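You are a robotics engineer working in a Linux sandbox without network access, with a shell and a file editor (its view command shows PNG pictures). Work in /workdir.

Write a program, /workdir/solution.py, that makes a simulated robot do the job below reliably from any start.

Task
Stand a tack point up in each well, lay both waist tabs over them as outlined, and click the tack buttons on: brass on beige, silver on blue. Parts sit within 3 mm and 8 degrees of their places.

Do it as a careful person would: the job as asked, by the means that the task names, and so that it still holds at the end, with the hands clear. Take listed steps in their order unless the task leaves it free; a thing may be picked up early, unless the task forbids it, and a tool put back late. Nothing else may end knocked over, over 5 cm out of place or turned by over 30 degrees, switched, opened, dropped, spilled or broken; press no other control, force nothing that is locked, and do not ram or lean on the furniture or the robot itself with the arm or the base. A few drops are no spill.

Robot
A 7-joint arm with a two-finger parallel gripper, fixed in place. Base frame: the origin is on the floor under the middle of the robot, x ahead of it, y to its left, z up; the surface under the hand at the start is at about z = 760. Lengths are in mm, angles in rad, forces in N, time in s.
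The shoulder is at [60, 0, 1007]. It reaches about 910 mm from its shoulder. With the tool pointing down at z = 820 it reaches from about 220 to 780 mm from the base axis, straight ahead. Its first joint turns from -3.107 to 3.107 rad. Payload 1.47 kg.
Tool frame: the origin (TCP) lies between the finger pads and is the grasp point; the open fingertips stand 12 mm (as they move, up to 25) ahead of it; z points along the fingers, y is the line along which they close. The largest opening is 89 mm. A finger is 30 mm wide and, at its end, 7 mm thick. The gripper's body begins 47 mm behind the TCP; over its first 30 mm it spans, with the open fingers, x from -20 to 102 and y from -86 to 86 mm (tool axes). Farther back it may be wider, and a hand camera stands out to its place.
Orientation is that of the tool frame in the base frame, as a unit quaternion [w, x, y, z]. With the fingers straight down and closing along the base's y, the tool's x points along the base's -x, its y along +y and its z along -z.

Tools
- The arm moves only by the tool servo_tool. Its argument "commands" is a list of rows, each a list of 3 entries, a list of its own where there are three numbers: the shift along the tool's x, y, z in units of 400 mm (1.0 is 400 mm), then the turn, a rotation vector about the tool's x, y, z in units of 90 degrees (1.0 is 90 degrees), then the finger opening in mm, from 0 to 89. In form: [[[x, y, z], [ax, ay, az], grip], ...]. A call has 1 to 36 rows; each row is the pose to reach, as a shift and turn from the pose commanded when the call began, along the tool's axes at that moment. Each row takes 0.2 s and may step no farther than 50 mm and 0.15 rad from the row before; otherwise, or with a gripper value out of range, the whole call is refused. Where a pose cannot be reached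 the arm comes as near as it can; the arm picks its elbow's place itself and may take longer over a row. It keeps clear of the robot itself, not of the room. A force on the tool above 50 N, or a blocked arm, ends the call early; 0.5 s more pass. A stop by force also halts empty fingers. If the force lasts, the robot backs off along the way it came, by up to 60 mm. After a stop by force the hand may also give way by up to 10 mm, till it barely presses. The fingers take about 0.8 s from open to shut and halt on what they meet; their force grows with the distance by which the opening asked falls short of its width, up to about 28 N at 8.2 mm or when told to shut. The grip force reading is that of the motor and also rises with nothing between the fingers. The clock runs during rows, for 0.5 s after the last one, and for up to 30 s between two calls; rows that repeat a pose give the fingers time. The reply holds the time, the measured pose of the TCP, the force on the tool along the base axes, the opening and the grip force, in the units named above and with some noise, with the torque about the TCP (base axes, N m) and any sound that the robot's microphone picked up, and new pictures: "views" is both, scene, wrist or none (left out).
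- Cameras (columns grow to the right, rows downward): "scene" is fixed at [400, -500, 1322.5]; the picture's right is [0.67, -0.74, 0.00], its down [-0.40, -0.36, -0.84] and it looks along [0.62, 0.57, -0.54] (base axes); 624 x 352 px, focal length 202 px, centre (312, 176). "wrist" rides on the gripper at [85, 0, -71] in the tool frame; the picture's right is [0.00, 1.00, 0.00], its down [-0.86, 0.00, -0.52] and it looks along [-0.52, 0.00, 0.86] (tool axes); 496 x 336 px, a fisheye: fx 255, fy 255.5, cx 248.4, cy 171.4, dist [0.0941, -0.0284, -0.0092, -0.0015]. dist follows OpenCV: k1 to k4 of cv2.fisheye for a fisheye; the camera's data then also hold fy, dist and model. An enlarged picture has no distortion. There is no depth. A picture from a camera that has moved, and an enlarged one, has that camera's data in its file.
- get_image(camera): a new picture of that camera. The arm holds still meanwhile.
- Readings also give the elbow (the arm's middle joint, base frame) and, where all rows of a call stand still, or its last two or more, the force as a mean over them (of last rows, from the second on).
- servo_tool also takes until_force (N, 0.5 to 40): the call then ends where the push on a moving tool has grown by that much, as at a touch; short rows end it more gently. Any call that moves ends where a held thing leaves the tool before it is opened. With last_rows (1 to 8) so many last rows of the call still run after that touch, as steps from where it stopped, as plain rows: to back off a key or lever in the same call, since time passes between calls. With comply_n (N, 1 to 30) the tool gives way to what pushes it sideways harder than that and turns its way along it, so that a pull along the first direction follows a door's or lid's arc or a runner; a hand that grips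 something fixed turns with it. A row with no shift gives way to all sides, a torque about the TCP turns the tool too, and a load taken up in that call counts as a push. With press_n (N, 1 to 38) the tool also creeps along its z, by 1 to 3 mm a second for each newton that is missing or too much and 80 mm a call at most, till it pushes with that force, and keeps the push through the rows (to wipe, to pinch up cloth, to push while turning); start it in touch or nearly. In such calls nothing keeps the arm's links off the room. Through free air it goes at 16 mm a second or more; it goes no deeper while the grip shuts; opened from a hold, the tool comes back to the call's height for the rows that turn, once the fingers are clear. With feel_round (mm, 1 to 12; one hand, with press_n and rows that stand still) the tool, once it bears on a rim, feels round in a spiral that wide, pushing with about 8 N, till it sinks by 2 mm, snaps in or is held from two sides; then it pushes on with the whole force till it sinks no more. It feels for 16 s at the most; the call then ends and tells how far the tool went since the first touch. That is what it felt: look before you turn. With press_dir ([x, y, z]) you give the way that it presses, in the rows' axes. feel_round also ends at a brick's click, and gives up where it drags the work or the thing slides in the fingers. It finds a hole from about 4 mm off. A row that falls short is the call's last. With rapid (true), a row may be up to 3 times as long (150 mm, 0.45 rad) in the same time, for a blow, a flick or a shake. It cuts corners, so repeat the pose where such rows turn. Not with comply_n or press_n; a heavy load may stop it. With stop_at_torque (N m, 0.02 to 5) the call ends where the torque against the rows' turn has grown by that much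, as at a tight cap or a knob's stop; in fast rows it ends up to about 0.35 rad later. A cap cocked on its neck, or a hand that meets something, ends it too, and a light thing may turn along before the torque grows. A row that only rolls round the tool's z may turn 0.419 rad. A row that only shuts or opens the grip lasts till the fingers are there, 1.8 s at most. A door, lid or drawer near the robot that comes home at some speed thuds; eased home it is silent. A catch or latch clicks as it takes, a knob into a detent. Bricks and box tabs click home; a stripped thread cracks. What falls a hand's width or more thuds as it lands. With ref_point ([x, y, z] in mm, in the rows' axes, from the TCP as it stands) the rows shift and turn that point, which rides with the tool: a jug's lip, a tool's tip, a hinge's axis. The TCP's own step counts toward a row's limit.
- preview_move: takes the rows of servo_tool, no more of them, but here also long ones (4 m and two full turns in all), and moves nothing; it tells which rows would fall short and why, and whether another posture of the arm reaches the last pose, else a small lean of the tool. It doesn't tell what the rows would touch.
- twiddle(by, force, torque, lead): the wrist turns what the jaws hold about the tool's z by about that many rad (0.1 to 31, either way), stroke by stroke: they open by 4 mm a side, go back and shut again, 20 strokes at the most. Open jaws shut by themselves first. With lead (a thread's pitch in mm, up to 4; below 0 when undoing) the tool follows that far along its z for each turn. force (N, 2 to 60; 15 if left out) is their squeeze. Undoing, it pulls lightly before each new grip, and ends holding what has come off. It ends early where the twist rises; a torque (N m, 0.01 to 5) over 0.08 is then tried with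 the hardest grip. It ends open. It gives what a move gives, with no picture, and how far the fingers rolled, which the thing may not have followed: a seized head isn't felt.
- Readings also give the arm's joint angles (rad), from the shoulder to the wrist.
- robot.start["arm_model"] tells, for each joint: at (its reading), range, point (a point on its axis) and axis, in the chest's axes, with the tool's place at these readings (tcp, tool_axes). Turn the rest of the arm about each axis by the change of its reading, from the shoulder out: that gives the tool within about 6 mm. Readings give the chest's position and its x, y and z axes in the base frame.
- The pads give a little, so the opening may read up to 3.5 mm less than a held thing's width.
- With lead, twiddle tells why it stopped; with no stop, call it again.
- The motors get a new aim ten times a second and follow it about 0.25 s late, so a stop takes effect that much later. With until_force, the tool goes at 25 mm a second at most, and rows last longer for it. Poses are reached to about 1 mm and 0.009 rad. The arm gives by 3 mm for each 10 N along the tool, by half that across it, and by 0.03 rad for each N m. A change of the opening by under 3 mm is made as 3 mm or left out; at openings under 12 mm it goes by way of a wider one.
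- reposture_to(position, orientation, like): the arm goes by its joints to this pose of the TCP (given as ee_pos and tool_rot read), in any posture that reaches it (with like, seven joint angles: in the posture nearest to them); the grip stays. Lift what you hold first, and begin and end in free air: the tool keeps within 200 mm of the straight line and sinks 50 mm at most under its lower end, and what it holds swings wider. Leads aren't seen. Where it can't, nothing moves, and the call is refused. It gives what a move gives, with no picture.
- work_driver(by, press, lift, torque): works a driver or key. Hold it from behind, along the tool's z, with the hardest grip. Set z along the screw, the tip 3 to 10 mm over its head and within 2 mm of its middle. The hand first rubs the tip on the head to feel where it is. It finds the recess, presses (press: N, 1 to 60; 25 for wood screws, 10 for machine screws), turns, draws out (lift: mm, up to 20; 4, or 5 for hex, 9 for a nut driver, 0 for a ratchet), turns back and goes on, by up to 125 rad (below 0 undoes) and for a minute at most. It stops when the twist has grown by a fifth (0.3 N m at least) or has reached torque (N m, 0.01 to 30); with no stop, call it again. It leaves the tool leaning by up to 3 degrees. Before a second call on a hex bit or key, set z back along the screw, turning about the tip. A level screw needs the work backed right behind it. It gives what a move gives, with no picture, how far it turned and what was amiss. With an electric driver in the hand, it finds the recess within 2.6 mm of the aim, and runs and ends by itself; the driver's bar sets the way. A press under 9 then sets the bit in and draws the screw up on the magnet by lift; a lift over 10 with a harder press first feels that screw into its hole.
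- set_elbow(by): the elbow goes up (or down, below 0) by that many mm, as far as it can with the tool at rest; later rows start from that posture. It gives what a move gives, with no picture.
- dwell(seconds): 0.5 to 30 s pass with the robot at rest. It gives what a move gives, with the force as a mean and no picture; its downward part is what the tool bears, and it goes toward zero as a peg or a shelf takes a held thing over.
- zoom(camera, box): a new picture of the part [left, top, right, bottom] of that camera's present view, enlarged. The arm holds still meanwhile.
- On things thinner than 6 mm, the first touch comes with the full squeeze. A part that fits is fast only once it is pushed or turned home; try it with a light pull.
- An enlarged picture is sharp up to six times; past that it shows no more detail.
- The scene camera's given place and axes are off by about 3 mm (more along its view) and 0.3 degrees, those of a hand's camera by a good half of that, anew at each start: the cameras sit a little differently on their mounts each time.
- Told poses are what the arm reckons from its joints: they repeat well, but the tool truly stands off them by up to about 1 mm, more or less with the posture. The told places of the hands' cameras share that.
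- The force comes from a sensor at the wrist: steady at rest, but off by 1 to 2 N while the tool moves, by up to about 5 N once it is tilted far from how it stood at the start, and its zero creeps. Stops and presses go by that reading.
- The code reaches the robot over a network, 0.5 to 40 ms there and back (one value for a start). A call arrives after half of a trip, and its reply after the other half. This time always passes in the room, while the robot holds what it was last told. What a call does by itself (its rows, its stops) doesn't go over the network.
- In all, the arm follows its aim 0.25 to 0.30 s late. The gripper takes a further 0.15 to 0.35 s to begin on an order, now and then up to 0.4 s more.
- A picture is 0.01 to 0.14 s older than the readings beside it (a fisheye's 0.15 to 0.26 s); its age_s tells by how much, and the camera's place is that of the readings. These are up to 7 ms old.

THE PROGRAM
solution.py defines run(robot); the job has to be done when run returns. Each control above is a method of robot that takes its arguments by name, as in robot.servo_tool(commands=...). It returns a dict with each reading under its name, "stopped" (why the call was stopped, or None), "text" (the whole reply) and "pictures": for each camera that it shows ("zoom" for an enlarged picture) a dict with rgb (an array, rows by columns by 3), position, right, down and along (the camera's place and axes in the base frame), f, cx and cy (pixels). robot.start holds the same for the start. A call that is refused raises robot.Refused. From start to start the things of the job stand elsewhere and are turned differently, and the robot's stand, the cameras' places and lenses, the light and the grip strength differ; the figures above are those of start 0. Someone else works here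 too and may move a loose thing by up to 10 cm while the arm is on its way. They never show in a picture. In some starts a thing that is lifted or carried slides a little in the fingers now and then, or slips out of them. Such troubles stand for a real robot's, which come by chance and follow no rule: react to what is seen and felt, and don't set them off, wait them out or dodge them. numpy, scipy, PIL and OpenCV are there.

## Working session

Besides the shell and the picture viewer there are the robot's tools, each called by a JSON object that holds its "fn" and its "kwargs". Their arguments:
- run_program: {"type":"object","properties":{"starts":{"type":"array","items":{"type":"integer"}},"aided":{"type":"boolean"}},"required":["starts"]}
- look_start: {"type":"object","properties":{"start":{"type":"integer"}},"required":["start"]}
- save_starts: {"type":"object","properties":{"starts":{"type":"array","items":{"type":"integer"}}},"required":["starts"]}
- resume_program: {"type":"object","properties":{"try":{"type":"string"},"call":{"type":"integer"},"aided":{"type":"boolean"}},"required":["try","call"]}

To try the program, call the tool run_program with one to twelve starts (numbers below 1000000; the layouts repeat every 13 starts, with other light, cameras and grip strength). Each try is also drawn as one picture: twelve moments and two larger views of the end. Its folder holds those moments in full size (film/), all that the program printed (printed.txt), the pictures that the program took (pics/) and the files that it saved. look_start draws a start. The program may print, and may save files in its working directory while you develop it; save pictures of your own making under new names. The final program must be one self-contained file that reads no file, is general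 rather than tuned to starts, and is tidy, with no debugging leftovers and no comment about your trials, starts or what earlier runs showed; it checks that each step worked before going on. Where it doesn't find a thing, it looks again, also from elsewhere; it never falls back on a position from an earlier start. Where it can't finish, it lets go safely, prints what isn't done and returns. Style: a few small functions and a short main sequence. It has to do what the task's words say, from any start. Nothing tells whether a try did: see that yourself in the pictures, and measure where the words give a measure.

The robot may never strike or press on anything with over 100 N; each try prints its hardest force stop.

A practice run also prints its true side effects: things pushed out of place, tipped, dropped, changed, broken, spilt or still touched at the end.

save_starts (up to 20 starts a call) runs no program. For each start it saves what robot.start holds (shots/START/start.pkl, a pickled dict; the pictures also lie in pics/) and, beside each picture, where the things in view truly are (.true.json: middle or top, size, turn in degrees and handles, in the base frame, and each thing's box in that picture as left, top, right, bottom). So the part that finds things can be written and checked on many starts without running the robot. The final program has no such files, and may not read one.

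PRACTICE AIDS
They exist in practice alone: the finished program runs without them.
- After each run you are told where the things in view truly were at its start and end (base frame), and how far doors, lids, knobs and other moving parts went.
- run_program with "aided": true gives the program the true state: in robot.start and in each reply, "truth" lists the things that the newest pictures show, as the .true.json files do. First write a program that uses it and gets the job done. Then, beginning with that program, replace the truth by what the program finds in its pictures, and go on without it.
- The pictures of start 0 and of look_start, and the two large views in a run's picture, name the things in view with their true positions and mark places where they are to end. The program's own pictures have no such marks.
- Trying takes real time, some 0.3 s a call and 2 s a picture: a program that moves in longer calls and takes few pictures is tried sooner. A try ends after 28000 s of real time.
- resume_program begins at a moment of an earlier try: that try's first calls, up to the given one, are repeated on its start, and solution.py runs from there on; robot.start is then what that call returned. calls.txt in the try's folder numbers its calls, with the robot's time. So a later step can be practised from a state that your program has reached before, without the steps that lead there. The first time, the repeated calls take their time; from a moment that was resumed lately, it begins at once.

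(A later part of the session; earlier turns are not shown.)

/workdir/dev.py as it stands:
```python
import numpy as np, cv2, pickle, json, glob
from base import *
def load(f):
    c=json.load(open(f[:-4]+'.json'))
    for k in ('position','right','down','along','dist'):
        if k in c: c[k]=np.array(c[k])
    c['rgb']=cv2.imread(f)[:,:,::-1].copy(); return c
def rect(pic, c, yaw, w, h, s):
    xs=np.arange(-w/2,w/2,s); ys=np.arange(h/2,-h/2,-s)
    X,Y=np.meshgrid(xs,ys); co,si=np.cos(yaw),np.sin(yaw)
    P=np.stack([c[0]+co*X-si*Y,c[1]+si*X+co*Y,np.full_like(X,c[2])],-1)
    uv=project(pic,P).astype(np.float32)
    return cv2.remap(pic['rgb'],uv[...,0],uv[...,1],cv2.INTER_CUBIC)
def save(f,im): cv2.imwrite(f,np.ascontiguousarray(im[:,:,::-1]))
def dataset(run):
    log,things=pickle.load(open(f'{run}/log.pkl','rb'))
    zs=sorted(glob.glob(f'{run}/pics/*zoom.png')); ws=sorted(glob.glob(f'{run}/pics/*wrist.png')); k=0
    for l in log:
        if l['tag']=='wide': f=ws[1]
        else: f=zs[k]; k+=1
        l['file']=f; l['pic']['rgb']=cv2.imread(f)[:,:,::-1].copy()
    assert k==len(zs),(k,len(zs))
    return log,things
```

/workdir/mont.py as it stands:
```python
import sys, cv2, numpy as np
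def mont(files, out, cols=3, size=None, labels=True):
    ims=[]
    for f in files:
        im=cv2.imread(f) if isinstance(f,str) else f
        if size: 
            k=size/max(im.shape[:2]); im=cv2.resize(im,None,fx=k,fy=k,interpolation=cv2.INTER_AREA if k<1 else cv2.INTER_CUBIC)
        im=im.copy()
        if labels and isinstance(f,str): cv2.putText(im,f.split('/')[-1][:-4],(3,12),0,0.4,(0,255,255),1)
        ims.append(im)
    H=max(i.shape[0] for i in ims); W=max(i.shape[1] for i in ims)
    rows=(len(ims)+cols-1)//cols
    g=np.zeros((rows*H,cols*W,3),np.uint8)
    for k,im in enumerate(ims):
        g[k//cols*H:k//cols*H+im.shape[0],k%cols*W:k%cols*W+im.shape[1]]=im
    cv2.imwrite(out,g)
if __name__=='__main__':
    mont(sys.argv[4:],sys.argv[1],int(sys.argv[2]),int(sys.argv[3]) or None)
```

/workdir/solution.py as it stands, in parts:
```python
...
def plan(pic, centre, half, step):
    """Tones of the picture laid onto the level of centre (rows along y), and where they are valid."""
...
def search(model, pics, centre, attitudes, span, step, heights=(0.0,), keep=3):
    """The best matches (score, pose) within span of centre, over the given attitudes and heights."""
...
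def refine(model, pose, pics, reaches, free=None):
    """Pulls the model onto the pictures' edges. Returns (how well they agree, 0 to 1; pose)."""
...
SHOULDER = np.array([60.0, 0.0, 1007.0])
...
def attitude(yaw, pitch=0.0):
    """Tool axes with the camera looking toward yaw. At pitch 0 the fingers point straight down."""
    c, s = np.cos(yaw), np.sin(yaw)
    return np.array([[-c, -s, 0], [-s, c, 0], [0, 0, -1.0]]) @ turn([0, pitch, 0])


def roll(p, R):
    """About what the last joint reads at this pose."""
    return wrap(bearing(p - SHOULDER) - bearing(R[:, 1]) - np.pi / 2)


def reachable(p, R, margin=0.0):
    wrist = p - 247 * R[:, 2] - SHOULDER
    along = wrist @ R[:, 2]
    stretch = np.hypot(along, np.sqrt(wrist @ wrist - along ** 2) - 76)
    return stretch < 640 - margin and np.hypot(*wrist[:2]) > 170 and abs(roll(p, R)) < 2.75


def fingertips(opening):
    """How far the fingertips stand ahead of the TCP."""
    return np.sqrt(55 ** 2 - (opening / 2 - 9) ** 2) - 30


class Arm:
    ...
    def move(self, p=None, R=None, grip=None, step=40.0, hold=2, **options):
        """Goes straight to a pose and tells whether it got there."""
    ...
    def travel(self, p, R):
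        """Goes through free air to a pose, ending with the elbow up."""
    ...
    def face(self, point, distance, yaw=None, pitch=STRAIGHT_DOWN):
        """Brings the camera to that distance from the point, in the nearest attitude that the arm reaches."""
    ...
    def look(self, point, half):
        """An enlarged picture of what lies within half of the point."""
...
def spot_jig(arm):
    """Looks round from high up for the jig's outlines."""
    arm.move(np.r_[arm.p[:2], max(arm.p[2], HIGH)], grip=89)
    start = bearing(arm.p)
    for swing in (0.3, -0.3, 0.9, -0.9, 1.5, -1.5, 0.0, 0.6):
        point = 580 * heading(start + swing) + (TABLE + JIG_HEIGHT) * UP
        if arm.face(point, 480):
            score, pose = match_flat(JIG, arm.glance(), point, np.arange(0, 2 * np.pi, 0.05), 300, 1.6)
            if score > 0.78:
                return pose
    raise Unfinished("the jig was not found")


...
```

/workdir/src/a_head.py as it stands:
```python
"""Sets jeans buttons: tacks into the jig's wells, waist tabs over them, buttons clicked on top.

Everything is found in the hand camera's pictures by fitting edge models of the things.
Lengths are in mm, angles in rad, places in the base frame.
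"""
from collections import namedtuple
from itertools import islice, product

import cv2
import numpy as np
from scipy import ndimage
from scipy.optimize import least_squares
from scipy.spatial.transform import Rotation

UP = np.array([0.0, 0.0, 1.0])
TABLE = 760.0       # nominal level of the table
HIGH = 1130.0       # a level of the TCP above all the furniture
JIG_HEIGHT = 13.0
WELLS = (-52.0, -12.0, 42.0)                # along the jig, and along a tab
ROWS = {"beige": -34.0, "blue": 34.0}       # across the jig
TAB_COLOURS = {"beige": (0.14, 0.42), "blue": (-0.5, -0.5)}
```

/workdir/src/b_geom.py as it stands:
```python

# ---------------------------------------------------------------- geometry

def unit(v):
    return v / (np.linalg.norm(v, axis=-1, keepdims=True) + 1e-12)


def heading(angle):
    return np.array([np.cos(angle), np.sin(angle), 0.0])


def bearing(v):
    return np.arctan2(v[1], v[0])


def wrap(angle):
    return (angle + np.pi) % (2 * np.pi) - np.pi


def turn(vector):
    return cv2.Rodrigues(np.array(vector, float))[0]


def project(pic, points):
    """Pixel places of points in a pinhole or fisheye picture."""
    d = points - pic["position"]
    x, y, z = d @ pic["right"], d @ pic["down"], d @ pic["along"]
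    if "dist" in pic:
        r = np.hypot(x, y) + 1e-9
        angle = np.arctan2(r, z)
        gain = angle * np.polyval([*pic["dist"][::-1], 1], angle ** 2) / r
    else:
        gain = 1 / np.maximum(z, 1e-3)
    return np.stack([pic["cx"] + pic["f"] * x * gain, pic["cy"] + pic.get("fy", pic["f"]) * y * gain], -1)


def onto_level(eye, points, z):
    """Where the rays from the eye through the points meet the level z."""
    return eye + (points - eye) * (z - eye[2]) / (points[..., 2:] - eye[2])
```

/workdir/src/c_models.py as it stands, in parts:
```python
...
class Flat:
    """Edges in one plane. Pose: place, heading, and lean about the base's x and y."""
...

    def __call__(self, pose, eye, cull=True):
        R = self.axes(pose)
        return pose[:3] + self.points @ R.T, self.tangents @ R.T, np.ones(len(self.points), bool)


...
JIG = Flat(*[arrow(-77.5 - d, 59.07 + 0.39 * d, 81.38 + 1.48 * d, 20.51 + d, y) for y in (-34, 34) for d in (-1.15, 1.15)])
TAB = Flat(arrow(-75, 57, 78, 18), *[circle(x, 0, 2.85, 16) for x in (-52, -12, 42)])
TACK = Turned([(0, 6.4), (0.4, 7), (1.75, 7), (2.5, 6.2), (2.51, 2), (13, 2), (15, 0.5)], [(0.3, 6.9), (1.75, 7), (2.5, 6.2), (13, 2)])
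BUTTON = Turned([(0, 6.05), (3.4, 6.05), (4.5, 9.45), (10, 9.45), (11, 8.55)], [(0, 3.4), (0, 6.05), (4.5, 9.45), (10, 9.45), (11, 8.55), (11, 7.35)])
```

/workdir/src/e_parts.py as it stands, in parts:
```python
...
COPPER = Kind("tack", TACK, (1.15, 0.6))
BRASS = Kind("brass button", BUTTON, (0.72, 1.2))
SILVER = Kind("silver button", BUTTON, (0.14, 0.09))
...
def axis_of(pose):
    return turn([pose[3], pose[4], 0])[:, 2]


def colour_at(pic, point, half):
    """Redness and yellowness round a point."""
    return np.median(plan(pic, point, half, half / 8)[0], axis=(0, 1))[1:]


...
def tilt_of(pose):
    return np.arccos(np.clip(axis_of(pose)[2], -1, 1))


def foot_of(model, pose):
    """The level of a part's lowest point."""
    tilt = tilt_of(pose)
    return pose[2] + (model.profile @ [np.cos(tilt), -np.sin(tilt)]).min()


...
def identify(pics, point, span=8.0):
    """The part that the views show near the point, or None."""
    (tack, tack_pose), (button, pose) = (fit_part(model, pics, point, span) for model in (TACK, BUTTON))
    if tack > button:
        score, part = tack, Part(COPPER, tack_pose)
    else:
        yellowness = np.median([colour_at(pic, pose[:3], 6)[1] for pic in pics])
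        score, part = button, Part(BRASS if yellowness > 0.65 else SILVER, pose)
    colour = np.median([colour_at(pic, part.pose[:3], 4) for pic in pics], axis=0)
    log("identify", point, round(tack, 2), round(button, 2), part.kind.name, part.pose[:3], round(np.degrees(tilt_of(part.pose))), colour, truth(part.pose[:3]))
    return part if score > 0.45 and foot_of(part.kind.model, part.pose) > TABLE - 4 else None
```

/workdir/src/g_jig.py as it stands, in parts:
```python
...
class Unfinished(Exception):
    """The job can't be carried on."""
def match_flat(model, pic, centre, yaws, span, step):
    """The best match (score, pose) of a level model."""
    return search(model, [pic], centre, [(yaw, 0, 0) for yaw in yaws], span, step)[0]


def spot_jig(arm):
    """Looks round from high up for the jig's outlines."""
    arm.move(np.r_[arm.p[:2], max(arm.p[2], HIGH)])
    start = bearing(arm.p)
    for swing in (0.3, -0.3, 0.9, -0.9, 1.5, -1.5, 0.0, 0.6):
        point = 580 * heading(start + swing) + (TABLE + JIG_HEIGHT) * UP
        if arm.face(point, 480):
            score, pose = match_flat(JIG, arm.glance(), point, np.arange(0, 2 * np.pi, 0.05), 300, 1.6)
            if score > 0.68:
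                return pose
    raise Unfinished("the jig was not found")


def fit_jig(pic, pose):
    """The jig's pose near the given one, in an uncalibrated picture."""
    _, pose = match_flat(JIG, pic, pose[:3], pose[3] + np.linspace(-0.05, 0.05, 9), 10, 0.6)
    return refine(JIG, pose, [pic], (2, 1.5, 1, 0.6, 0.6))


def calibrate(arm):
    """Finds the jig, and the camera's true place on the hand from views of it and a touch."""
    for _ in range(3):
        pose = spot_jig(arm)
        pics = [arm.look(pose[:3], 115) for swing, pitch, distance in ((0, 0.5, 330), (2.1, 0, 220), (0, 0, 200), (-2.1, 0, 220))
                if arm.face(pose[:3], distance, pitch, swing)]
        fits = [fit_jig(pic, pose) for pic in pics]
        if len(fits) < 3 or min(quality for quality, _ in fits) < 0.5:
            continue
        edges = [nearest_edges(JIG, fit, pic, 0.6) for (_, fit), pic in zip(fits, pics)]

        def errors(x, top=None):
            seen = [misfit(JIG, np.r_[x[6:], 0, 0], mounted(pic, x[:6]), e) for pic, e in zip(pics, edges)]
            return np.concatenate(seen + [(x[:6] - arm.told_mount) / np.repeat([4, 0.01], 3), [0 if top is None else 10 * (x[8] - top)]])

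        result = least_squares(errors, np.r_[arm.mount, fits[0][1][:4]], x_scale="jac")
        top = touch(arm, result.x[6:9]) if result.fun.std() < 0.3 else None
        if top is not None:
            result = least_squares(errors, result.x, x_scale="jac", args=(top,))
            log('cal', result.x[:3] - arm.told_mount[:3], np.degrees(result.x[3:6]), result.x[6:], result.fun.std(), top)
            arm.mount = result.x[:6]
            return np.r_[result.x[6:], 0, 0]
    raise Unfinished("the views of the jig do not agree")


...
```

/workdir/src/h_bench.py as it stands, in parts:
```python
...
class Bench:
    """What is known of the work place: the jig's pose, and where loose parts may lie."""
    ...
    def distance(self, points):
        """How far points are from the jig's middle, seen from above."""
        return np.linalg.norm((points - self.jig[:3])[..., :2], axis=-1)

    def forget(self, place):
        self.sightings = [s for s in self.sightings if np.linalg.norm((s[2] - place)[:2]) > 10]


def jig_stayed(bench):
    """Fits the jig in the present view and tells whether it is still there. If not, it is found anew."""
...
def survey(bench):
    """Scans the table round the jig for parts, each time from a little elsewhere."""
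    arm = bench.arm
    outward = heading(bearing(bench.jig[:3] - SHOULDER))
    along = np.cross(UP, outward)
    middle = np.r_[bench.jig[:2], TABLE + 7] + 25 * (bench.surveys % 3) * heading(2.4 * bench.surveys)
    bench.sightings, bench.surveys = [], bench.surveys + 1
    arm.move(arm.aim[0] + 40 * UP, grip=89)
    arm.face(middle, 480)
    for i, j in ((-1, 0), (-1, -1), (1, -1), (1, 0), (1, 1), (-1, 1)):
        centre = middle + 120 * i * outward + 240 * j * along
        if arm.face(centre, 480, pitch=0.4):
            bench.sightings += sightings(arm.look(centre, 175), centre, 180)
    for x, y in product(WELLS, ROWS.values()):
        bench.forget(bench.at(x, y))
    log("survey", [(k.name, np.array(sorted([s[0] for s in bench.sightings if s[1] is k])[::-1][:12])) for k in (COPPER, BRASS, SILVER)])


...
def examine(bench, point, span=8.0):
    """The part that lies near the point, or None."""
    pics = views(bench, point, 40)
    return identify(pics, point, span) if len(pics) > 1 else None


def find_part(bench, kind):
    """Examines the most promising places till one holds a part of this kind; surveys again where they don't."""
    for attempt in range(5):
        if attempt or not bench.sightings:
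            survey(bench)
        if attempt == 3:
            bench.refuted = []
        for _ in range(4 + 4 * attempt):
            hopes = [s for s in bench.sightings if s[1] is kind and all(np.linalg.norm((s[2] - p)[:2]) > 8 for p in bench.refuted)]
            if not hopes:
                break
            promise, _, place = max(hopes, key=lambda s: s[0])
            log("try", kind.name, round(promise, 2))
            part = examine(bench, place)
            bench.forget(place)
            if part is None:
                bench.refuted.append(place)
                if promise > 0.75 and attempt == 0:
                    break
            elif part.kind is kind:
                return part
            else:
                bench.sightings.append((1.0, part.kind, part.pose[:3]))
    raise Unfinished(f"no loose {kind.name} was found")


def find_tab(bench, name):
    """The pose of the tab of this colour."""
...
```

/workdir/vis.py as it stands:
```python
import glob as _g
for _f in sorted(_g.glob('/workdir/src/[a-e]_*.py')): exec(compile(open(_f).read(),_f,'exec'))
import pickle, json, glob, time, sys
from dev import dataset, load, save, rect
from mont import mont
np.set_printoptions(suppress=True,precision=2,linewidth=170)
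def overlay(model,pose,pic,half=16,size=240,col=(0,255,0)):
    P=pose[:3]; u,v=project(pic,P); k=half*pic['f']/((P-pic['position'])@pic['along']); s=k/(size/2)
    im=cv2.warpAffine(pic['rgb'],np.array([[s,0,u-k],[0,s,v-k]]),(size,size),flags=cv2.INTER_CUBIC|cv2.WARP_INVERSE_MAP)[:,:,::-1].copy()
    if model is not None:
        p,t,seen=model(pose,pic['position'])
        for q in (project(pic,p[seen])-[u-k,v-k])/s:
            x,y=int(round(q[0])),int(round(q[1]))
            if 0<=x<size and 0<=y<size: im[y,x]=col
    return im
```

View /workdir/v/a.png

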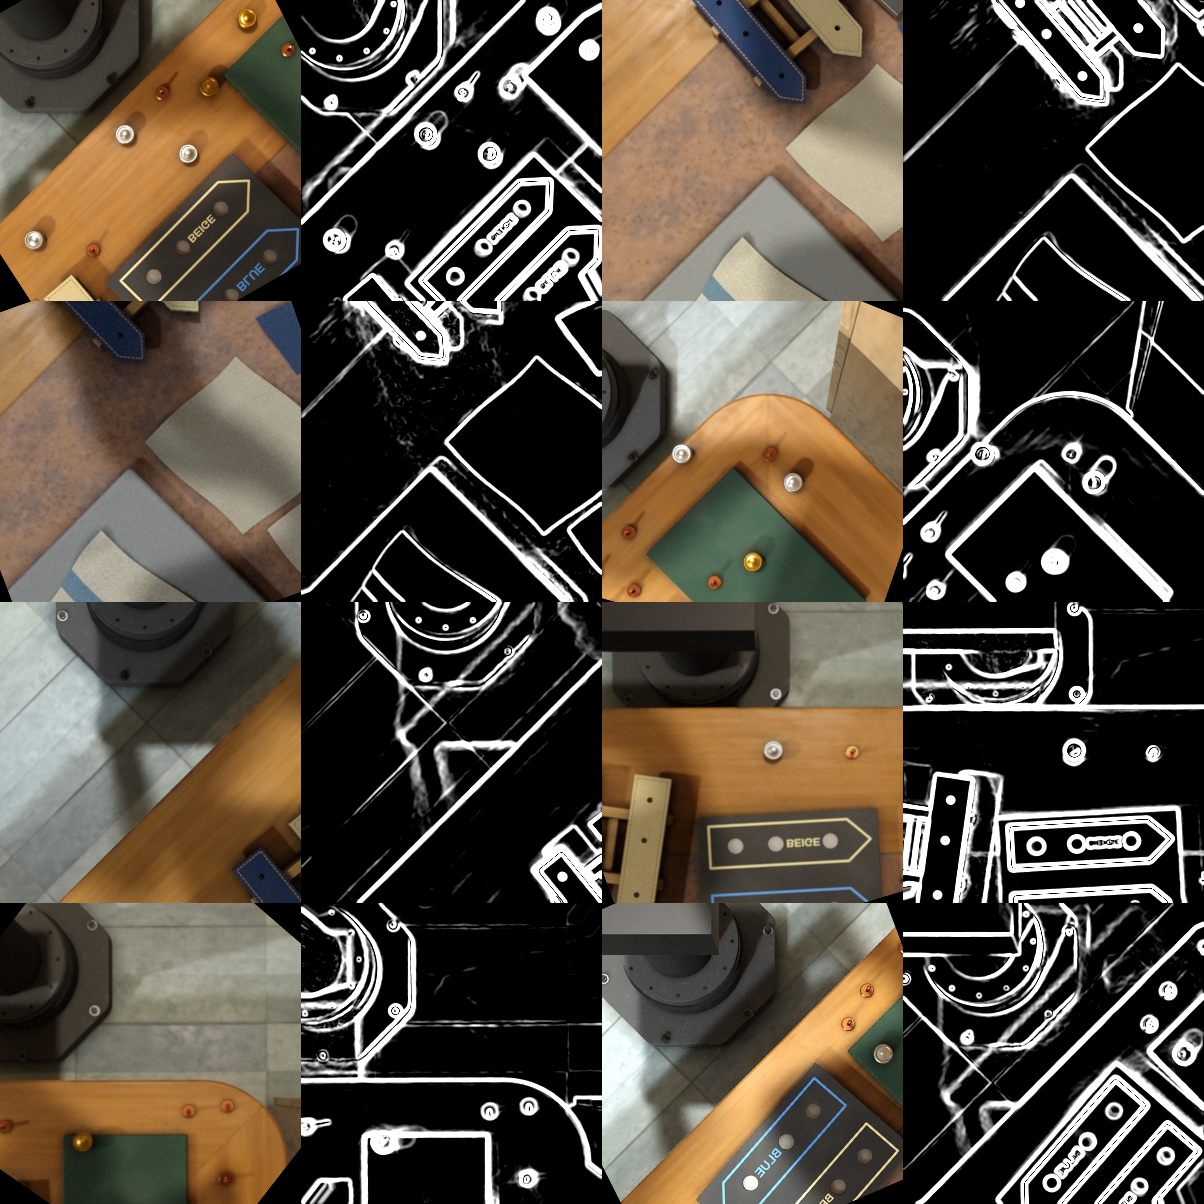

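```bash
cd /workdir; python3 - <<'E'
import re
def sub(f,a,b):
    s=open(f).read(); assert s.count(a)==1,(f,a,s.count(a)); open(f,'w').write(s.replace(a,b))
sub('src/a_head.py','''TAB_COLOURS = {"beige": (0.14, 0.42), "blue": (-0.5, -0.5)}''','''TAB_COLOURS = {"beige": (0.22, 0.32), "blue": (-0.45, -0.32)}   # redness, yellowness''')
sub('src/a_head.py','''JIG_HEIGHT = 13.0
''','''CARRY = TABLE + 70  # the level of the fingertips on their way over the table
JIG_HEIGHT, WELL_DEPTH = 13.0, 3.0
TAB_WIDTH, TAB_HEIGHT = 36.0, 4.0
''')
sub('src/g_jig.py','score > 0.68','score > 0.78')
sub('src/e_parts.py','''def foot_of(model, pose):
    """The level of a part's lowest point."""
    tilt = tilt_of(pose)
    return pose[2] + (model.profile @ [np.cos(tilt), -np.sin(tilt)]).min()
''','''def foot_of(model, pose):
    """The level of a part's lowest point."""
    return pose[2] - model.rise(tilt_of(pose))
''')
sub('src/c_models.py','''    def __call__(self, pose, eye, cull=True):
        R = turn([pose[3], pose[4], 0])''','''    def rise(self, tilt):
        """How far the middle is above the lowest point."""
        return (self.profile @ [-np.cos(tilt), np.sin(tilt)]).max()

    def __call__(self, pose, eye, cull=True):
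        R = turn([pose[3], pose[4], 0])''')
sub('src/e_parts.py','''    colour = np.median([colour_at(pic, part.pose[:3], 4) for pic in pics], axis=0)
    log("identify", point, round(tack, 2), round(button, 2), part.kind.name, part.pose[:3], round(np.degrees(tilt_of(part.pose))), colour, truth(part.pose[:3]))
''','''    log("identify", tack, button, part.kind.name, part.pose[:3], np.degrees(tilt_of(part.pose)), np.median([colour_at(pic, part.pose[:3], 4) for pic in pics], axis=0), truth(part.pose[:3]))
''')
sub('src/h_bench.py','''        pose = spot_jig(arm)
        pose = fit_jig(arm.look(pose[:3], 115), pose)[1]
''','''        arm.face(known[:3], 400, pitch=0.3)
        score, pose = match_flat(JIG, arm.look(known[:3], 220), known[:3], known[3] + np.arange(-1, 1, 0.04), 130, 1.3)
        log("jig anew", score, pose)
        pose = pose if score > 0.55 else spot_jig(arm)
        pose = fit_jig(arm.look(pose[:3], 115), pose)[1]
''')
sub('src/h_bench.py','''    for x, y in product(WELLS, ROWS.values()):
        bench.forget(bench.at(x, y))
''','')
sub('src/h_bench.py','''        if attempt == 3:
            bench.refuted = []
        for _ in range(4 + 4 * attempt):
            hopes = [s for s in bench.sightings if s[1] is kind and all(np.linalg.norm((s[2] - p)[:2]) > 8 for p in bench.refuted)]
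''','''        if attempt == 3:
            bench.refuted = []
        for _ in range(4 + 4 * attempt):
            barred = bench.refuted + (bench.wells() if attempt < 2 else [])
            hopes = [s for s in bench.sightings if s[1] is kind and not any_within(barred, s[2], 9)]
''')
sub('src/h_bench.py','''            if part is None:
                bench.refuted.append(place)''','''            if part is None or (tilt_of(part.pose) < 0.2 and any_within(bench.wells(), part.pose[:3], 2.5)):
                bench.refuted.append(place)''')
sub('src/h_bench.py','''    def forget(self, place):
        self.sightings = [s for s in self.sightings if np.linalg.norm((s[2] - place)[:2]) > 10]
''','''    def wells(self):
        return [self.at(x, y) for x, y in product(WELLS, ROWS.values())]

    def forget(self, place):
        self.sightings = [s for s in self.sightings if not any_within([place], s[2], 10)]
''')
sub('src/b_geom.py','''def turn(vector):''','''def any_within(places, point, radius):
    """Whether one of the places is that near to the point, seen from above."""
    return any(np.linalg.norm((place - point)[:2]) < radius for place in places)


def turn(vector):''')
E
cat > src/i_plan.py <<'E'

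# ---------------------------------------------------------------- choosing how to take a part

Grip = namedtuple("Grip", "height width depth")  # above the part's middle; between the pads; inside the fingertips
CAP, PIN, HEAD = Grip(1.75, 18.9, 3.6), Grip(3.0, 4.0, 4.9), Grip(-6.4, 14.0, 3.5)
Grasp = namedtuple("Grasp", "p R width opening upright_at")  # upright_at: the hand's pitch that makes the part upright
PITCHES = (-0.21, 1.19)  # beyond these the hand's body would come down on the table
TIPS = fingertips(18)


class Clutter:
    """The strong edges in a view from above. They stand for things that the hand should keep off."""

    def __init__(self, pic, centre, half):
        tone, valid = plan(pic, centre, half, 1.0)
        slopes = [ndimage.gaussian_filter(tone, (1.3, 1.3, 0), order=order) for order in ((0, 1, 0), (1, 0, 0))]
        self.edges = np.where(valid, np.clip(np.linalg.norm(slopes, axis=(0, 3)) / 0.08 - 0.7, 0, 1), 1)
        x, y = np.meshgrid(*[np.arange(-half, half + 1.0)] * 2)
        self.points = centre + np.dstack([x, y, 0 * x])

    def at(self, points):
        return ndimage.map_coordinates(self.edges, (points - self.points[0, 0]).T[1::-1], order=0)


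def hand_points(opening):
    """Points on the fingers and on the rest of the hand, in the tool's axes."""
    across = np.outer((-1, 1), opening / 2 + np.array([-4, -1, 2, 5, 8, 11])).ravel()
    fingers = product(np.linspace(-17, 17, 11), across, TIPS - np.array([0, 8, 20]))
    knuckles = product((-15, 0, 15), (-55, -45, -35, 35, 45, 55), (-5, -25))
    body = product((-20, 40, 102), (-86, -43, 0, 43, 86), (-47, -77))
    wrist = product((-50, 50), (-40, -20, 0, 20, 40), (-100, -130, -160, -200, -250))
    return np.array([*fingers, *knuckles, *body, *wrist])


def crowding(bench, clutter, points, place):
    """How badly the hand's points, at work on the place, come near things there or lean out toward the furniture."""
    height = np.maximum(points[:, 2] - TABLE - 6, 0)
    near_things = clutter.at(points) @ (np.exp(-height / 10) + 0.15 * (height < 55)) / 35
    outward = bench.distance(points).max() - max(260, bench.distance(place) + 45)
    return near_things + (max(outward, 0) / 25) ** 2


def sag(R, opening):
    """How far the fingers' lowest corner is below the TCP."""
    return np.abs(R[2, :2]) @ [15, opening / 2 + 7] - TIPS * R[2, 2]


def attitudes_round(axis):
    """Attitudes of the hand that have this axis between the pads, each with the pitch that makes it upright."""
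    level = unit(np.cross(axis, UP) + [0, 1e-6, 0])
    for spin, upright_at in product(np.arange(36) * np.pi / 18, np.arange(-36, 36) * np.pi / 36):
        y = turn(spin * axis) @ level
        R = np.c_[np.cross(axis, y), y, -axis] @ turn([0, upright_at, 0])
        if abs(y[2]) < 0.45 and PITCHES[0] <= np.arctan2(R[2, 0], -R[2, 2]) <= PITCHES[1]:
            yield R, upright_at


def grasps(part):
    """The ways to take a part, as (effort, grasp). The effort grows with the regrasps needed to get it upright."""
    model, middle, tilt = part.kind.model, part.pose[:3], tilt_of(part.pose)
    axis = UP if tilt < 0.13 else axis_of(part.pose)
    grip = CAP if model is BUTTON else PIN if tilt < 1.2 else HEAD
    opening, centre = max(grip.width + 12, 18), middle + grip.height * axis
    for (R, upright_at), x in product(attitudes_round(axis), (-11, 0, 11)):
        p = centre - R @ [x, 0, TIPS - grip.depth]
        p = p + max(foot_of(model, part.pose) + 0.8 - p[2] + sag(R, opening), 0) * UP
        on_pad = (centre - p) @ R
        if abs(on_pad[0]) > 13.5 or on_pad[2] > TIPS - 1.5 or (grip is PIN and upright_at and x * upright_at >= 0):
            continue
        release = np.clip(upright_at, *PITCHES)
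        left, final = abs(upright_at - release), attitude(0, release)
        fall = sag(final, opening) + final[2] @ ((middle - p) @ R) - model.rise(left)
        regrasps = (upright_at != 0) + (left > (0.6 if model is BUTTON else 0.95)) + (left > 1.8)
        lean = np.arccos(min(-R[2, 2], 1))
        yield (1.5 * regrasps + 1.2 * left + 0.5 * lean + 0.2 * abs(release) + 2 * abs(R[2, 1]) + 0.15 * max(fall, 0) + 0.015 * abs(x),
               Grasp(p, R, grip.width, opening, upright_at))


def choose_grasp(bench, part, tried):
    """The best grasp, unlike the attitudes tried before. The camera has to be over the part."""
    place = part.pose[:3]
    clutter = Clutter(bench.arm.look(place, 110), place, 110)
    clutter.edges[np.linalg.norm(clutter.points - place, axis=2) < part.kind.model.radius + 3.5] = 0
    options = [option for option in grasps(part) if reachable(option[1].p, option[1].R, 4)]
    if not options:
        raise Unfinished(f"a {part.kind.name} is out of reach")
    hand = hand_points(options[0][1].opening)

    def cost(option):
        effort, grasp = option
        repeats = sum(np.exp(-2 * np.sum((grasp.R - R) ** 2)) for R in tried)
        return effort + crowding(bench, clutter, grasp.p + hand @ grasp.R.T, place) + 1.5 * repeats + 0.05 * abs(roll(grasp.p, grasp.R))

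    grasp = min(options, key=cost)[1]
    log("grasp", cost(min(options, key=cost)), min(options, key=cost)[0], "pitch", np.degrees(np.arctan2(grasp.R[2, 0], -grasp.R[2, 2])), "alpha", np.degrees(grasp.upright_at), "roll", roll(grasp.p, grasp.R), (place - grasp.p) @ grasp.R)
    return grasp


def free_spot(bench):
    """A bare place on the table beside the jig, and the clutter round it."""
    centre = np.r_[bench.jig[:2], TABLE]
    bench.arm.face(centre, 450)
    clutter = Clutter(bench.arm.look(centre, 220), centre, 200)
    room = ndimage.distance_transform_edt(clutter.edges < 0.6)
    gap = np.linalg.norm(np.maximum(np.abs((clutter.points - centre) @ turn(bench.jig[3] * UP))[..., :2] - [90, 64], 0), axis=2)
    remote = np.abs(np.linalg.norm((clutter.points - SHOULDER)[..., :2], axis=2) - 520)
    merit = np.minimum(np.minimum(room, gap), 45) - 0.05 * remote - 100 * (gap > room + 12)
    log("spot", clutter.points[np.unravel_index(merit.argmax(), merit.shape)], room[np.unravel_index(merit.argmax(), merit.shape)])
    return clutter.points[np.unravel_index(merit.argmax(), merit.shape)], clutter
E
cat > src/j_handle.py <<'E'

# ---------------------------------------------------------------- handling

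Hold = namedtuple("Hold", "width middle axes")  # of the thing in the fingers, in the tool's axes


def carried(p, R):
    """The place over p at which the fingers clear all that lies on the table."""
    return np.r_[p[:2], CARRY + sag(R, 20)]


def near_jig(bench, p):
    """The place on the way from the jig to p up to which there is no furniture."""
    return p - np.r_[(p - bench.jig[:3])[:2], 0] * max(1 - 150 / max(bench.distance(p), 1), 0)


def approach(bench, p, R):
    """Comes to the pose from above, feeling its way once it leaves the jig's surroundings."""
    arm, over = bench.arm, carried(p, R)
    return arm.travel(near_jig(bench, over), R) and arm.move(over, until_force=8) and arm.move(p, until_force=6)


def withdraw(bench):
    """Goes up, and back toward the jig."""
    arm = bench.arm
    over = carried(*arm.aim)
    arm.move(over, step=15)
    arm.move(near_jig(bench, over))


def lower(arm, p, force=3.0, beyond=0.0):
    """Goes slowly down to p, or on beyond it, till something is touched. Tells how far above p the tool stays."""
    if not arm.move(p - beyond * UP, step=1.0, until_force=force):
        short = arm.p[2] - p[2]
        arm.move(arm.p + 0.7 * UP)
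        return short
    return arm.p[2] - p[2]


def holds(arm, hold):
    """Whether the fingers are as far apart as the thing is wide."""
    return -2.5 < arm.reply["opening"] - hold.width < 2


def refind(arm, model, pose, span):
    """A part's match and pose in a close picture, given its level and lean."""
    pic = arm.look(pose[:3], 16 + span)
    _, pose = search(model, [pic], pose[:3], [pose[3:]], span, 0.3)[0]
    _, pose = refine(model, pose, [pic], (0.7, 0.4, 0.4), free=[0, 1])
    return search(model, [pic], pose[:3], [pose[3:]], 0.25, 0.25)[0][0], pose


def pick(bench, part, grasp):
    """Takes a part up and returns the hold on it; None if it has gone, or something was in the way."""
    arm, hold = bench.arm, None
    back = 28 * unit(UP - grasp.R[2, 1] * grasp.R[:, 1])
    arm.move(grip=grasp.opening)
    if approach(bench, grasp.p + back, grasp.R):
        score, pose = refind(arm, part.kind.model, part.pose, 6)
        p = grasp.p + pose[:3] - part.pose[:3]
        log("near", score, pose[:3] - part.pose[:3], truth(pose[:3]))
        if score > 0.35 and arm.move(p + back / 2, until_force=6) and lower(arm, p) < 2.6:
            hold = Hold(grasp.width, (pose[:3] - arm.p) @ arm.R, arm.R.T @ turn([pose[3], pose[4], 0]))
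            log("down", arm.p - p)
            arm.move(grip=0)
            log("shut", arm.reply["opening"], arm.reply["force"])
            if not holds(arm, hold):
                hold = None
                arm.move(grip=grasp.opening)
    withdraw(bench)
    log("picked", hold and (arm.reply["opening"], truth(arm.p + arm.R @ hold.middle)))
    return hold if hold and holds(arm, hold) else None


def set_down(bench, part, grasp, hold, spot, clutter):
    """Puts the held part on the spot, as near to upright as the hand can pitch."""
    arm, hand = bench.arm, hand_points(grasp.opening)
    pitch = np.clip(grasp.upright_at, *PITCHES)
    middle = spot + part.kind.model.rise(abs(grasp.upright_at - pitch)) * UP
    poses = [(middle - R @ hold.middle, R) for R in (attitude(yaw, pitch) for yaw in np.arange(36) * np.pi / 18)]
    poses.sort(key=lambda f: crowding(bench, clutter, f[0] + hand @ f[1].T, spot) + 0.2 * np.abs(f[1] - grasp.R).sum())
    for p, R in islice((pose for pose in poses if reachable(*pose)), 0, 24, 3):
        if approach(bench, p + 15 * UP, R) and (not holds(arm, hold) or lower(arm, p, 2.5, 3) < 8):
            break
        withdraw(bench)
    log("set down", arm.p - p, "roll", roll(p, R), arm.reply["opening"], truth(middle))
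    arm.move(grip=grasp.opening + 8, hold=4)
    withdraw(bench)


def fetch(bench, kind, part=None):
    """Ends with a part of this kind upright in the fingers. One that lies tilted or far off is first stood up nearby."""
    tried = []
    for _ in range(14):
        part = part if part and part.kind is kind else find_part(bench, kind)
        grasp = choose_grasp(bench, part, tried)
        spot, clutter = free_spot(bench) if grasp.upright_at else (None, None)
        hold = pick(bench, part, grasp)
        if hold is None:
            tried.append(grasp.R)
            part = examine(bench, part.pose[:3], 20)
        elif spot is None:
            return hold
        else:
            set_down(bench, part, grasp, hold, spot, clutter)
            tried, part = [], examine(bench, spot + 7 * UP, 22)
    raise Unfinished(f"a {kind.name} could not be taken up")
E
cat > src/k_steps.py <<'E'

# ---------------------------------------------------------------- the steps of the job

def over_jig(bench, x, y, yaws=(np.pi / 2, -np.pi / 2)):
    """Brings the hand over a place on the jig, and makes sure that the jig is still there."""
    for _ in range(4):
        point = bench.at(x, y)
        R = min((attitude(bench.jig[3] + yaw) for yaw in yaws), key=lambda R: abs(roll(point, R)))
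        if bench.arm.travel(carried(point, R), R) and jig_stayed(bench):
            return
    raise Unfinished("the hand could not be brought over the jig")


def put(bench, model, hold, seat, force):
    """Lowers the held part till its middle is at the seat, and tells how far above it stays."""
    arm = bench.arm
    R = arm.aim[1]
    score, pose = refind(arm, model, np.r_[arm.p + arm.R @ hold.middle, 0, 0], 5)
    log("in hand", score, hold.middle, (pose[:3] - arm.p) @ arm.R, truth(arm.p + arm.R @ hold.middle, arm.R))
    p = seat - R @ (hold.middle * [1, 0, 1])
    arm.move(p + 14 * UP, until_force=6)
    return lower(arm, p, force, 3)


def sits(bench, model, seat):
    """Whether a part stands upright at the seat."""
    score, pose = refind(bench.arm, model, np.r_[seat, 0, 0], 4)
    log("sits", score, pose[:3] - seat, truth(seat))
    return score > 0.45 and np.linalg.norm(pose[:3] - seat) < 1.8


def stand_tack(bench, x, y):
    arm, part = bench.arm, None
    for _ in range(6):
        hold = fetch(bench, COPPER, part)
        over_jig(bench, x, y)
        seat = bench.at(x, y, TACK.height / 2 - WELL_DEPTH)
        if holds(arm, hold):
            short = put(bench, TACK, hold, seat, 3)
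            log("tack put", short)
        arm.move(grip=20)
        withdraw(bench)
        if sits(bench, TACK, seat):
            return
        part = examine(bench, seat, 22)
    raise Unfinished("a tack would not stand in its well")


def take_tab(bench, name):
    """Takes the tab up by its edges. Returns the hold on it and the pose where it lay, or None."""
    arm, pose = bench.arm, find_tab(bench, name)
    flip = min((0, np.pi), key=lambda f: max(abs(roll(at[:3], attitude(at[3] + f))) for at in (pose, bench.jig)))

    def grasp():
        axes = Flat.axes(pose)
        return pose[:3] + axes @ [-3.5, 0, fingertips(TAB_WIDTH) - TAB_HEIGHT - 1.5], axes @ attitude(flip)

    arm.move(grip=TAB_WIDTH + 14)
    p, R = grasp()
    if approach(bench, p + 45 * UP, R):
        pic = arm.look(pose[:3], 95)
        score, pose = search(TAB, [pic], pose[:3], [pose[3:] + [yaw, 0, 0] for yaw in np.linspace(-0.04, 0.04, 5)], 7, 0.6)[0]
        quality, pose = refine(TAB, pose, [pic], (1.5, 1, 0.6), free=[0, 1, 3])
        log("tab near", score, quality, pose[:3], np.degrees(pose[3:]), truth(pose[:3] - 2 * UP))
        p, R = grasp()
        if score > 0.4 and arm.move(p + 12 * UP, R, until_force=6) and lower(arm, p) < 3:
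            hold = Hold(TAB_WIDTH, (pose[:3] - arm.p) @ arm.R, arm.R.T @ Flat.axes(pose))
            arm.move(grip=TAB_WIDTH - 8.5)
            if holds(arm, hold):
                withdraw(bench)
                return hold, pose
            arm.move(grip=TAB_WIDTH + 14)
    withdraw(bench)
    return None


def refit_tab(arm, hold):
    """The hold on the tab as the camera sees it now."""
    middle, axes = arm.p + arm.R @ hold.middle, arm.R @ hold.axes
    pic = arm.look(middle + 20 * arm.R[:, 0], 80)
    pose = np.r_[middle, bearing(axes[:, 0]), np.cross(UP, axes[:, 2])[:2]]
    quality, pose = refine(TAB, pose, [pic], (4, 3, 2, 1.5, 1, 0.6))
    seen = Hold(TAB_WIDTH, (pose[:3] - arm.p) @ arm.R, arm.R.T @ Flat.axes(pose))
    log("tab in hand", quality, hold.middle, seen.middle, np.degrees(Rotation.from_matrix(seen.axes @ hold.axes.T).as_rotvec()), truth(middle - 2 * UP, arm.R))
    return seen if quality > 0.4 else hold


def put_tab(bench, hold, pose):
    """Lowers the held tab to the pose and tells how far above it stays."""
    arm, R = bench.arm, Flat.axes(pose) @ hold.axes.T
    p = pose[:3] - R @ hold.middle
    approach(bench, p + 18 * UP, R)
    return lower(arm, p, 4, 2)


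def tab_lies(bench, pose):
    """Whether a tab lies at this pose."""
    pic = bench.arm.look(pose[:3], 95)
    quality, seen = refine(TAB, pose, [pic], (2, 1.5, 1, 0.6))
    log("tab lies", quality, seen[:3] - pose[:3], np.degrees(seen[3:] - pose[3:]), truth(pose[:3] - 2 * UP))
    return quality > 0.4 and np.abs(seen[:3] - pose[:3]).max() < 2 and np.abs(seen[3:] - pose[3:]).max() < 0.05


def lay_tab(bench, name):
    arm, y = bench.arm, ROWS[name]
    for _ in range(5):
        taken = take_tab(bench, name)
        if taken is None:
            continue
        hold, origin = taken
        over_jig(bench, 0, y, [0 if hold.axes[0, 0] < 0 else np.pi])
        target = np.r_[bench.at(0, y, TAB_HEIGHT), bench.jig[3:]]
        if holds(arm, hold):
            hold = refit_tab(arm, hold)
            short = put_tab(bench, hold, target)
            log("tab put", short)
        arm.move(grip=TAB_WIDTH + 12)
        withdraw(bench)
        if tab_lies(bench, target):
            return
    raise Unfinished(f"the {name} tab would not go over its tacks")


def press_home(bench, seat):
    """Presses on a button's cap with the shut fingers, harder and harder, and tells whether it clicked."""
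    arm, heard = bench.arm, bench.arm.clicks
    p = seat + (BUTTON.height / 2 + fingertips(0)) * UP
    arm.move(grip=0)
    arm.move(p + 8 * UP, until_force=6)
    arm.move(p - 3 * UP, step=1.0, until_force=3)
    for force in (15, 22, 30, 38):
        if arm.clicks == heard:
            arm.move(hold=12, press_n=force)
            log("press", force, arm.reply["force"], arm.p - p, arm.clicks - heard, arm.reply["stopped"])
    arm.move(arm.p + 10 * UP, step=4)
    withdraw(bench)
    arm.move(grip=34)
    return arm.clicks > heard


def click_button(bench, kind, x, y):
    arm, part = bench.arm, None
    for _ in range(6):
        hold = fetch(bench, kind, part)
        over_jig(bench, x, y)
        seat = bench.at(x, y, TAB_HEIGHT + BUTTON.height / 2)
        heard = arm.clicks
        if holds(arm, hold):
            short = put(bench, BUTTON, hold, seat, 6)
            log("button put", short, arm.clicks - heard)
        arm.move(grip=32)
        withdraw(bench)
        if sits(bench, BUTTON, seat + UP):
            if (arm.clicks > heard or press_home(bench, seat)) and sits(bench, BUTTON, seat):
                return
        part = examine(bench, seat, 22)
    raise Unfinished(f"a {kind.name} would not click on")
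E
cat > src/z_main.py <<'E'


def run(robot):
    spy(robot)
    arm = Arm(robot)
    steps = [(f"tack {n + 1} of the {name} row", stand_tack, (x, y)) for name, y in ROWS.items() for n, x in enumerate(WELLS)]
    steps += [(f"the {name} tab", lay_tab, (name,)) for name in ROWS]
    steps += [(f"{kind.name} {n + 1}", click_button, (kind, x, ROWS[name]))
              for name, kind in (("beige", BRASS), ("blue", SILVER)) for n, x in enumerate(WELLS)]
    try:
        bench = Bench(arm)
        while steps:
            _, step, arguments = steps[0]
            log("=====", steps[0][0])
            step(bench, *arguments)
            steps.pop(0)
    except Unfinished as trouble:
        print(f"Stopped: {trouble}. Not done: {', '.join(name for name, _, _ in steps)}.")
    arm.move(arm.aim[0] + 80 * UP, grip=89)
    log("end")
E
cat > xcommon.py <<'E'

import pickle, time
np.set_printoptions(suppress=True, precision=2, linewidth=250)
DEV = dict(truth=[], calls=0, t=0, file=None, t0=time.time())
def spy(robot):
    DEV['file'] = open('log.txt', 'w')
    for name in ('servo_tool', 'reposture_to', 'zoom', 'get_image', 'dwell'):
        def wrapf(f, name):
            def g(**kw):
                try:
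                    r = f(**kw)
                except robot.Refused as e:
                    log('  REFUSED', name, str(e)[:150]); raise
                DEV['calls'] += 1
                if r.get('truth'): DEV['truth'] = r['truth']
                DEV['t'] = r.get('t', DEV['t'])
                if r.get('stopped') and not (kw.get('until_force', 99) < 6.5 and len(kw['commands']) > 8): log('  stopped', name, str(r['stopped'])[:110], r.get('force'))
                for l in r['text'].splitlines():
                    if l.startswith('heard'): log('  ', l)
                return r
            return g
        setattr(robot, name, wrapf(getattr(robot, name), name))
def log(*a):
    def f(x):
        if isinstance(x, (float, np.floating)): return '%.2f' % x
        if isinstance(x, tuple): return '(' + ' '.join(f(y) for y in x) + ')'
        return str(x)
    if DEV['file']: print('%4d %4.0f' % (DEV['calls'], DEV['t']), *[f(x) for x in a], file=DEV['file'], flush=True)
def truth(P, R=np.eye(3)):
    T = [t for t in DEV['truth'] if 'tack' in t['name'] or 'tab' in t['name']]
    if not T: return ''
    t = min(T, key=lambda t: np.linalg.norm(np.array(t['centre']) - P)); d = np.array(t['centre']) - P
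    return 'T:%s %s tilt %s%s' % (t['name'].split()[0], ((d + 0.0) @ R).round(1), t['tilt'], ' yaw %s' % t['yaw'] if 'tab' in t['name'] else '') if np.linalg.norm(d) < 25 else 'T:none'
E
cat > build.sh <<'E'
#!/bin/sh
# build.sh dev [exp.py] -> solution.py with logging (exp.py replaces run);  build.sh -> final, log lines stripped
cd /workdir
if [ "$1" = dev ]; then shift; cat src/*.py xcommon.py "$@" > solution.py
else cat src/*.py | grep -v -E '^\s*(log\(|spy\(robot\))' > solution.py; fi
python3 -m py_compile solution.py && wc -l solution.py
E
./build.sh dev; sed -i 's/^import glob as _g/import glob as _g\nlog=lambda *a: None\ntruth=lambda *a: ""/; s/\[a-e\]_/[a-y]_/' vis.py; head -5 vis.py
```

```text
1059 solution.py
import glob as _g
log=lambda *a: None
truth=lambda *a: ""
for _f in sorted(_g.glob('/workdir/src/[a-y]_*.py')): exec(compile(open(_f).read(),_f,'exec'))
import pickle, json, glob, time, sys
```

```bash
cd /workdir; cat > t_plan.py <<'E'
from vis import *
class B:
    pass
for s in (26,27,28,29,30,32,35,37,38):
    d=pickle.load(open(f'runs/011_start{s}/survey.pkl','rb'))
    bench=Bench.__new__(Bench); bench.jig=d['jig']
    class A:
        def look(self,P,half): return min(d['log'],key=lambda l:np.linalg.norm(l['P']-P))['wide']
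    bench.arm=A()
    out=[]
    for t in d['things']:
        if 'tack' not in t['name']: continue
        kind=COPPER if 'copper' in t['name'] else BRASS
        P=np.array(t['centre'])+[0,0,0.5]
        for az in ((0,2,4) if t['tilt'] else (0,)):
            part=Part(kind,np.r_[P,np.radians(t['tilt'])*heading(az)[:2]])
            t0=time.time()
            try: g=choose_grasp(bench,part,[])
            except Unfinished as e: print(e); continue
            if g.upright_at or t['tilt']: print(s,t['name'][:6],t['tilt'],'r',round(bench.distance(P)),round(np.linalg.norm((P-SHOULDER)[:2])),'pitch',round(np.degrees(np.arctan2(g.R[2,0],-g.R[2,2]))),'yz',g.R[2,1].round(2),'alpha',round(np.degrees(g.upright_at)),((P-g.p)@g.R).round(1),round(time.time()-t0,1))
E
python3 t_plan.py
```

```text
26 copper 0 r 168 724 pitch 10 yz 0.0 alpha 10 [-11.5   0.   23.1] 0.2
27 brass  47 r 268 655 pitch 0 yz 0.25 alpha -45 [-9.8 -0.1 23.2] 0.2
27 brass  47 r 268 655 pitch 5 yz -0.25 alpha -40 [-10.    0.2  23.6] 0.2
27 brass  47 r 268 655 pitch 47 yz 0.0 alpha 0 [-11.   -0.   23.1] 0.2
28 silver 180 r 309 754 pitch 65 yz 0.0 alpha -115 [-11.4   0.   21.6] 0.2
28 silver 180 r 309 754 pitch 65 yz -0.0 alpha -115 [-11.4   0.   21.6] 0.2
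28 silver 180 r 309 754 pitch 65 yz -0.0 alpha -115 [-11.4   0.   21.6] 0.2
29 copper 45 r 256 688 pitch 44 yz -0.35 alpha 85 [-14.2   0.1  20.5] 0.2
29 copper 45 r 256 688 pitch 65 yz 0.0 alpha 110 [-13.8  -0.   19.1] 0.1
29 copper 45 r 256 688 pitch 41 yz -0.35 alpha 0 [-11.2   0.1  23.3] 0.2
29 copper 115 r 294 691 pitch -10 yz 0.16 alpha -125 [ 6.  -0.2 26.3] 0.1
29 copper 115 r 294 691 pitch 55 yz 0.16 alpha 170 [-11.8  -0.4  29.1] 0.1
29 copper 115 r 294 691 pitch 50 yz -0.16 alpha -65 [-18.6   0.4  20.3] 0.1
32 brass  90 r 288 749 pitch 0 yz 0.17 alpha -90 [ 1.8  0.  21.4] 0.1
32 brass  90 r 288 749 pitch 65 yz 0.0 alpha 155 [-11.7   0.   19.8] 0.1
32 brass  90 r 288 749 pitch 60 yz -0.0 alpha -30 [-10.1  -0.   22.9] 0.1
32 brass  0 r 188 733 pitch -10 yz 0.0 alpha -10 [ 0.3  0.  23.1] 0.2
35 copper 115 r 256 657 pitch 5 yz 0.16 alpha -110 [-6.2 -0.3 25.6] 0.1
35 copper 115 r 256 657 pitch 60 yz 0.0 alpha 175 [-10.4   0.   27.9] 0.1
35 copper 115 r 256 657 pitch -10 yz 0.0 alpha 105 [-4.5  0.  25. ] 0.1
35 copper 38 r 126 595 pitch 38 yz -0.0 alpha 0 [-11.    0.   23.1] 0.2
35 copper 38 r 126 595 pitch 7 yz 0.0 alpha 45 [-13.1  -0.   22.2] 0.2
35 copper 38 r 126 595 pitch 38 yz 0.0 alpha 0 [-1.  -0.  24.4] 0.2
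37 silver 60 r 212 676 pitch 60 yz 0.15 alpha 0 [-11.    0.   23.2] 0.2
37 silver 60 r 212 676 pitch 0 yz 0.0 alpha -60 [-9.5 -0.  22.3] 0.2
37 silver 60 r 212 676 pitch 17 yz 0.3 alpha 75 [-13.3  -0.7  23.9] 0.2
37 silver 90 r 154 617 pitch -10 yz 0.0 alpha 80 [-12.7   0.   21.7] 0.2
37 silver 90 r 154 617 pitch 20 yz 0.0 alpha 110 [-12.6  -0.   20.8] 0.2
37 silver 90 r 154 617 pitch -10 yz 0.0 alpha 80 [-12.7  -0.   21.7] 0.2
37 copper 35 r 117 536 pitch 35 yz -0.0 alpha 0 [-11.    0.   23.1] 0.2
37 copper 35 r 117 536 pitch 0 yz 0.0 alpha 35 [-12.7  -0.   22.6] 0.2
37 copper 35 r 117 536 pitch 35 yz 0.0 alpha 0 [-0.6 -0.  24. ] 0.2
38 silver 52 r 301 665 pitch 0 yz 0.27 alpha -50 [-9.7 -0.3 23.6] 0.2
38 silver 52 r 301 665 pitch 2 yz -0.14 alpha -50 [-9.7 -0.  22.5] 0.2
38 silver 52 r 301 665 pitch 50 yz -0.27 alpha 0 [-13.1   0.8  24.9] 0.2
```

```bash
cd /workdir; python3 - <<'E'
def sub(f,a,b):
    s=open(f).read(); assert s.count(a)==1,(f,a,s.count(a)); open(f,'w').write(s.replace(a,b))
sub('src/i_plan.py','''        return effort + crowding(''','''        effort += 2.5 * (grasp.R[2, 2] > -0.6 and bench.distance(place) > 170)
        return effort + crowding(''')
E
./build.sh dev
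```

```text
1060 solution.py
```

{"fn": "run_program", "kwargs": {"starts": [0], "aided": true}}

```text
start 0: the program ran to its end; ended at 1315 s after 795 calls; force stops 0; side effects: none; picture: runs/012_start0/film.png
truly, at the start (base frame, mm): button jig middle [365.0, 531.0, 766.0], turned -45.0 degrees; beige waist tab middle [260.0, 611.0, 774.0], turned 50.0 degrees; copper tack middle [438.0, 318.0, 773.0], turned -125.0 degrees; copper tack middle [312.0, 360.0, 767.0], turned -88.0 degrees; copper tack middle [568.0, 301.0, 767.0], turned -33.0 degrees; blue waist tab middle [205.0, 658.0, 774.0], turned 50.0 degrees; copper tack middle [489.0, 235.0, 767.0], turned -47.0 degrees; copper tack middle [243.0, 519.0, 767.0], turned -32.0 degrees; copper tack middle [531.0, 550.0, 767.0], turned -83.0 degrees; brass tack button middle [360.0, 355.0, 765.0], turned -33.0 degrees; brass tack button middle [525.0, 266.0, 765.0], turned 95.0 degrees; brass tack button middle [397.0, 288.0, 765.0], turned 72.0 degrees; silver tack button middle [276.0, 403.0, 765.0], turned -72.0 degrees; silver tack button middle [185.0, 508.0, 765.0], turned 15.0 degrees; silver tack button middle [339.0, 422.0, 765.0], turned 0.0 degrees; green button board middle [485.0, 365.0, 763.0], turned -45.0 degrees
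truly, at the end (base frame, mm): button jig middle [365.0, 531.0, 766.0], turned -45.0 degrees; beige waist tab middle [342.0, 506.0, 775.0], turned -45.0 degrees; blue waist tab middle [391.0, 554.0, 775.0], turned -46.0 degrees; brass tack button middle [304.0, 545.0, 783.0], turned -109.0 degrees; brass tack button middle [371.0, 479.0, 783.0], turned 19.0 degrees; brass tack button middle [333.0, 517.0, 783.0], turned 37.0 degrees; silver tack button middle [353.0, 593.0, 783.0], turned -127.0 degrees; silver tack button middle [381.0, 565.0, 783.0], turned 83.0 degrees; silver tack button middle [419.0, 526.0, 783.0], turned 47.0 degrees; denim patch middle [421.0, 658.0, 763.0], its own corners [[368.0, 643.0, 761.0], [432.0, 615.0, 761.0], [471.0, 672.0, 761.0], [409.0, 701.0, 761.0]], 100% lying open; twill facing strip middle [527.0, 636.0, 763.0], its own corners [[428.0, 594.0, 761.0], [466.0, 552.0, 761.0], [621.0, 681.0, 766.0], [583.0, 723.0, 761.0]], 100% lying open; green button board middle [485.0, 365.0, 763.0], turned -45.0 degrees; pencil middle [615.0, 474.0, 764.0], turned -51.0 degrees; tab rest middle [230.0, 632.0, 766.0], turned -40.0 degrees; empty bobbin middle [478.0, 741.0, 770.0], turned -45.0 degrees; black bobbin middle [514.0, 731.0, 770.0], turned -45.0 degrees
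truly, parts that move: spares drawer slides from 0 (shut) to 110 (open) mm: 0 at the start, 0 to 0 on the way, 0 at the end; sliders drawer slides from 0 (shut) to 110 (open) mm: 0 at the start, 0 to 0 on the way, 0 at the end
```

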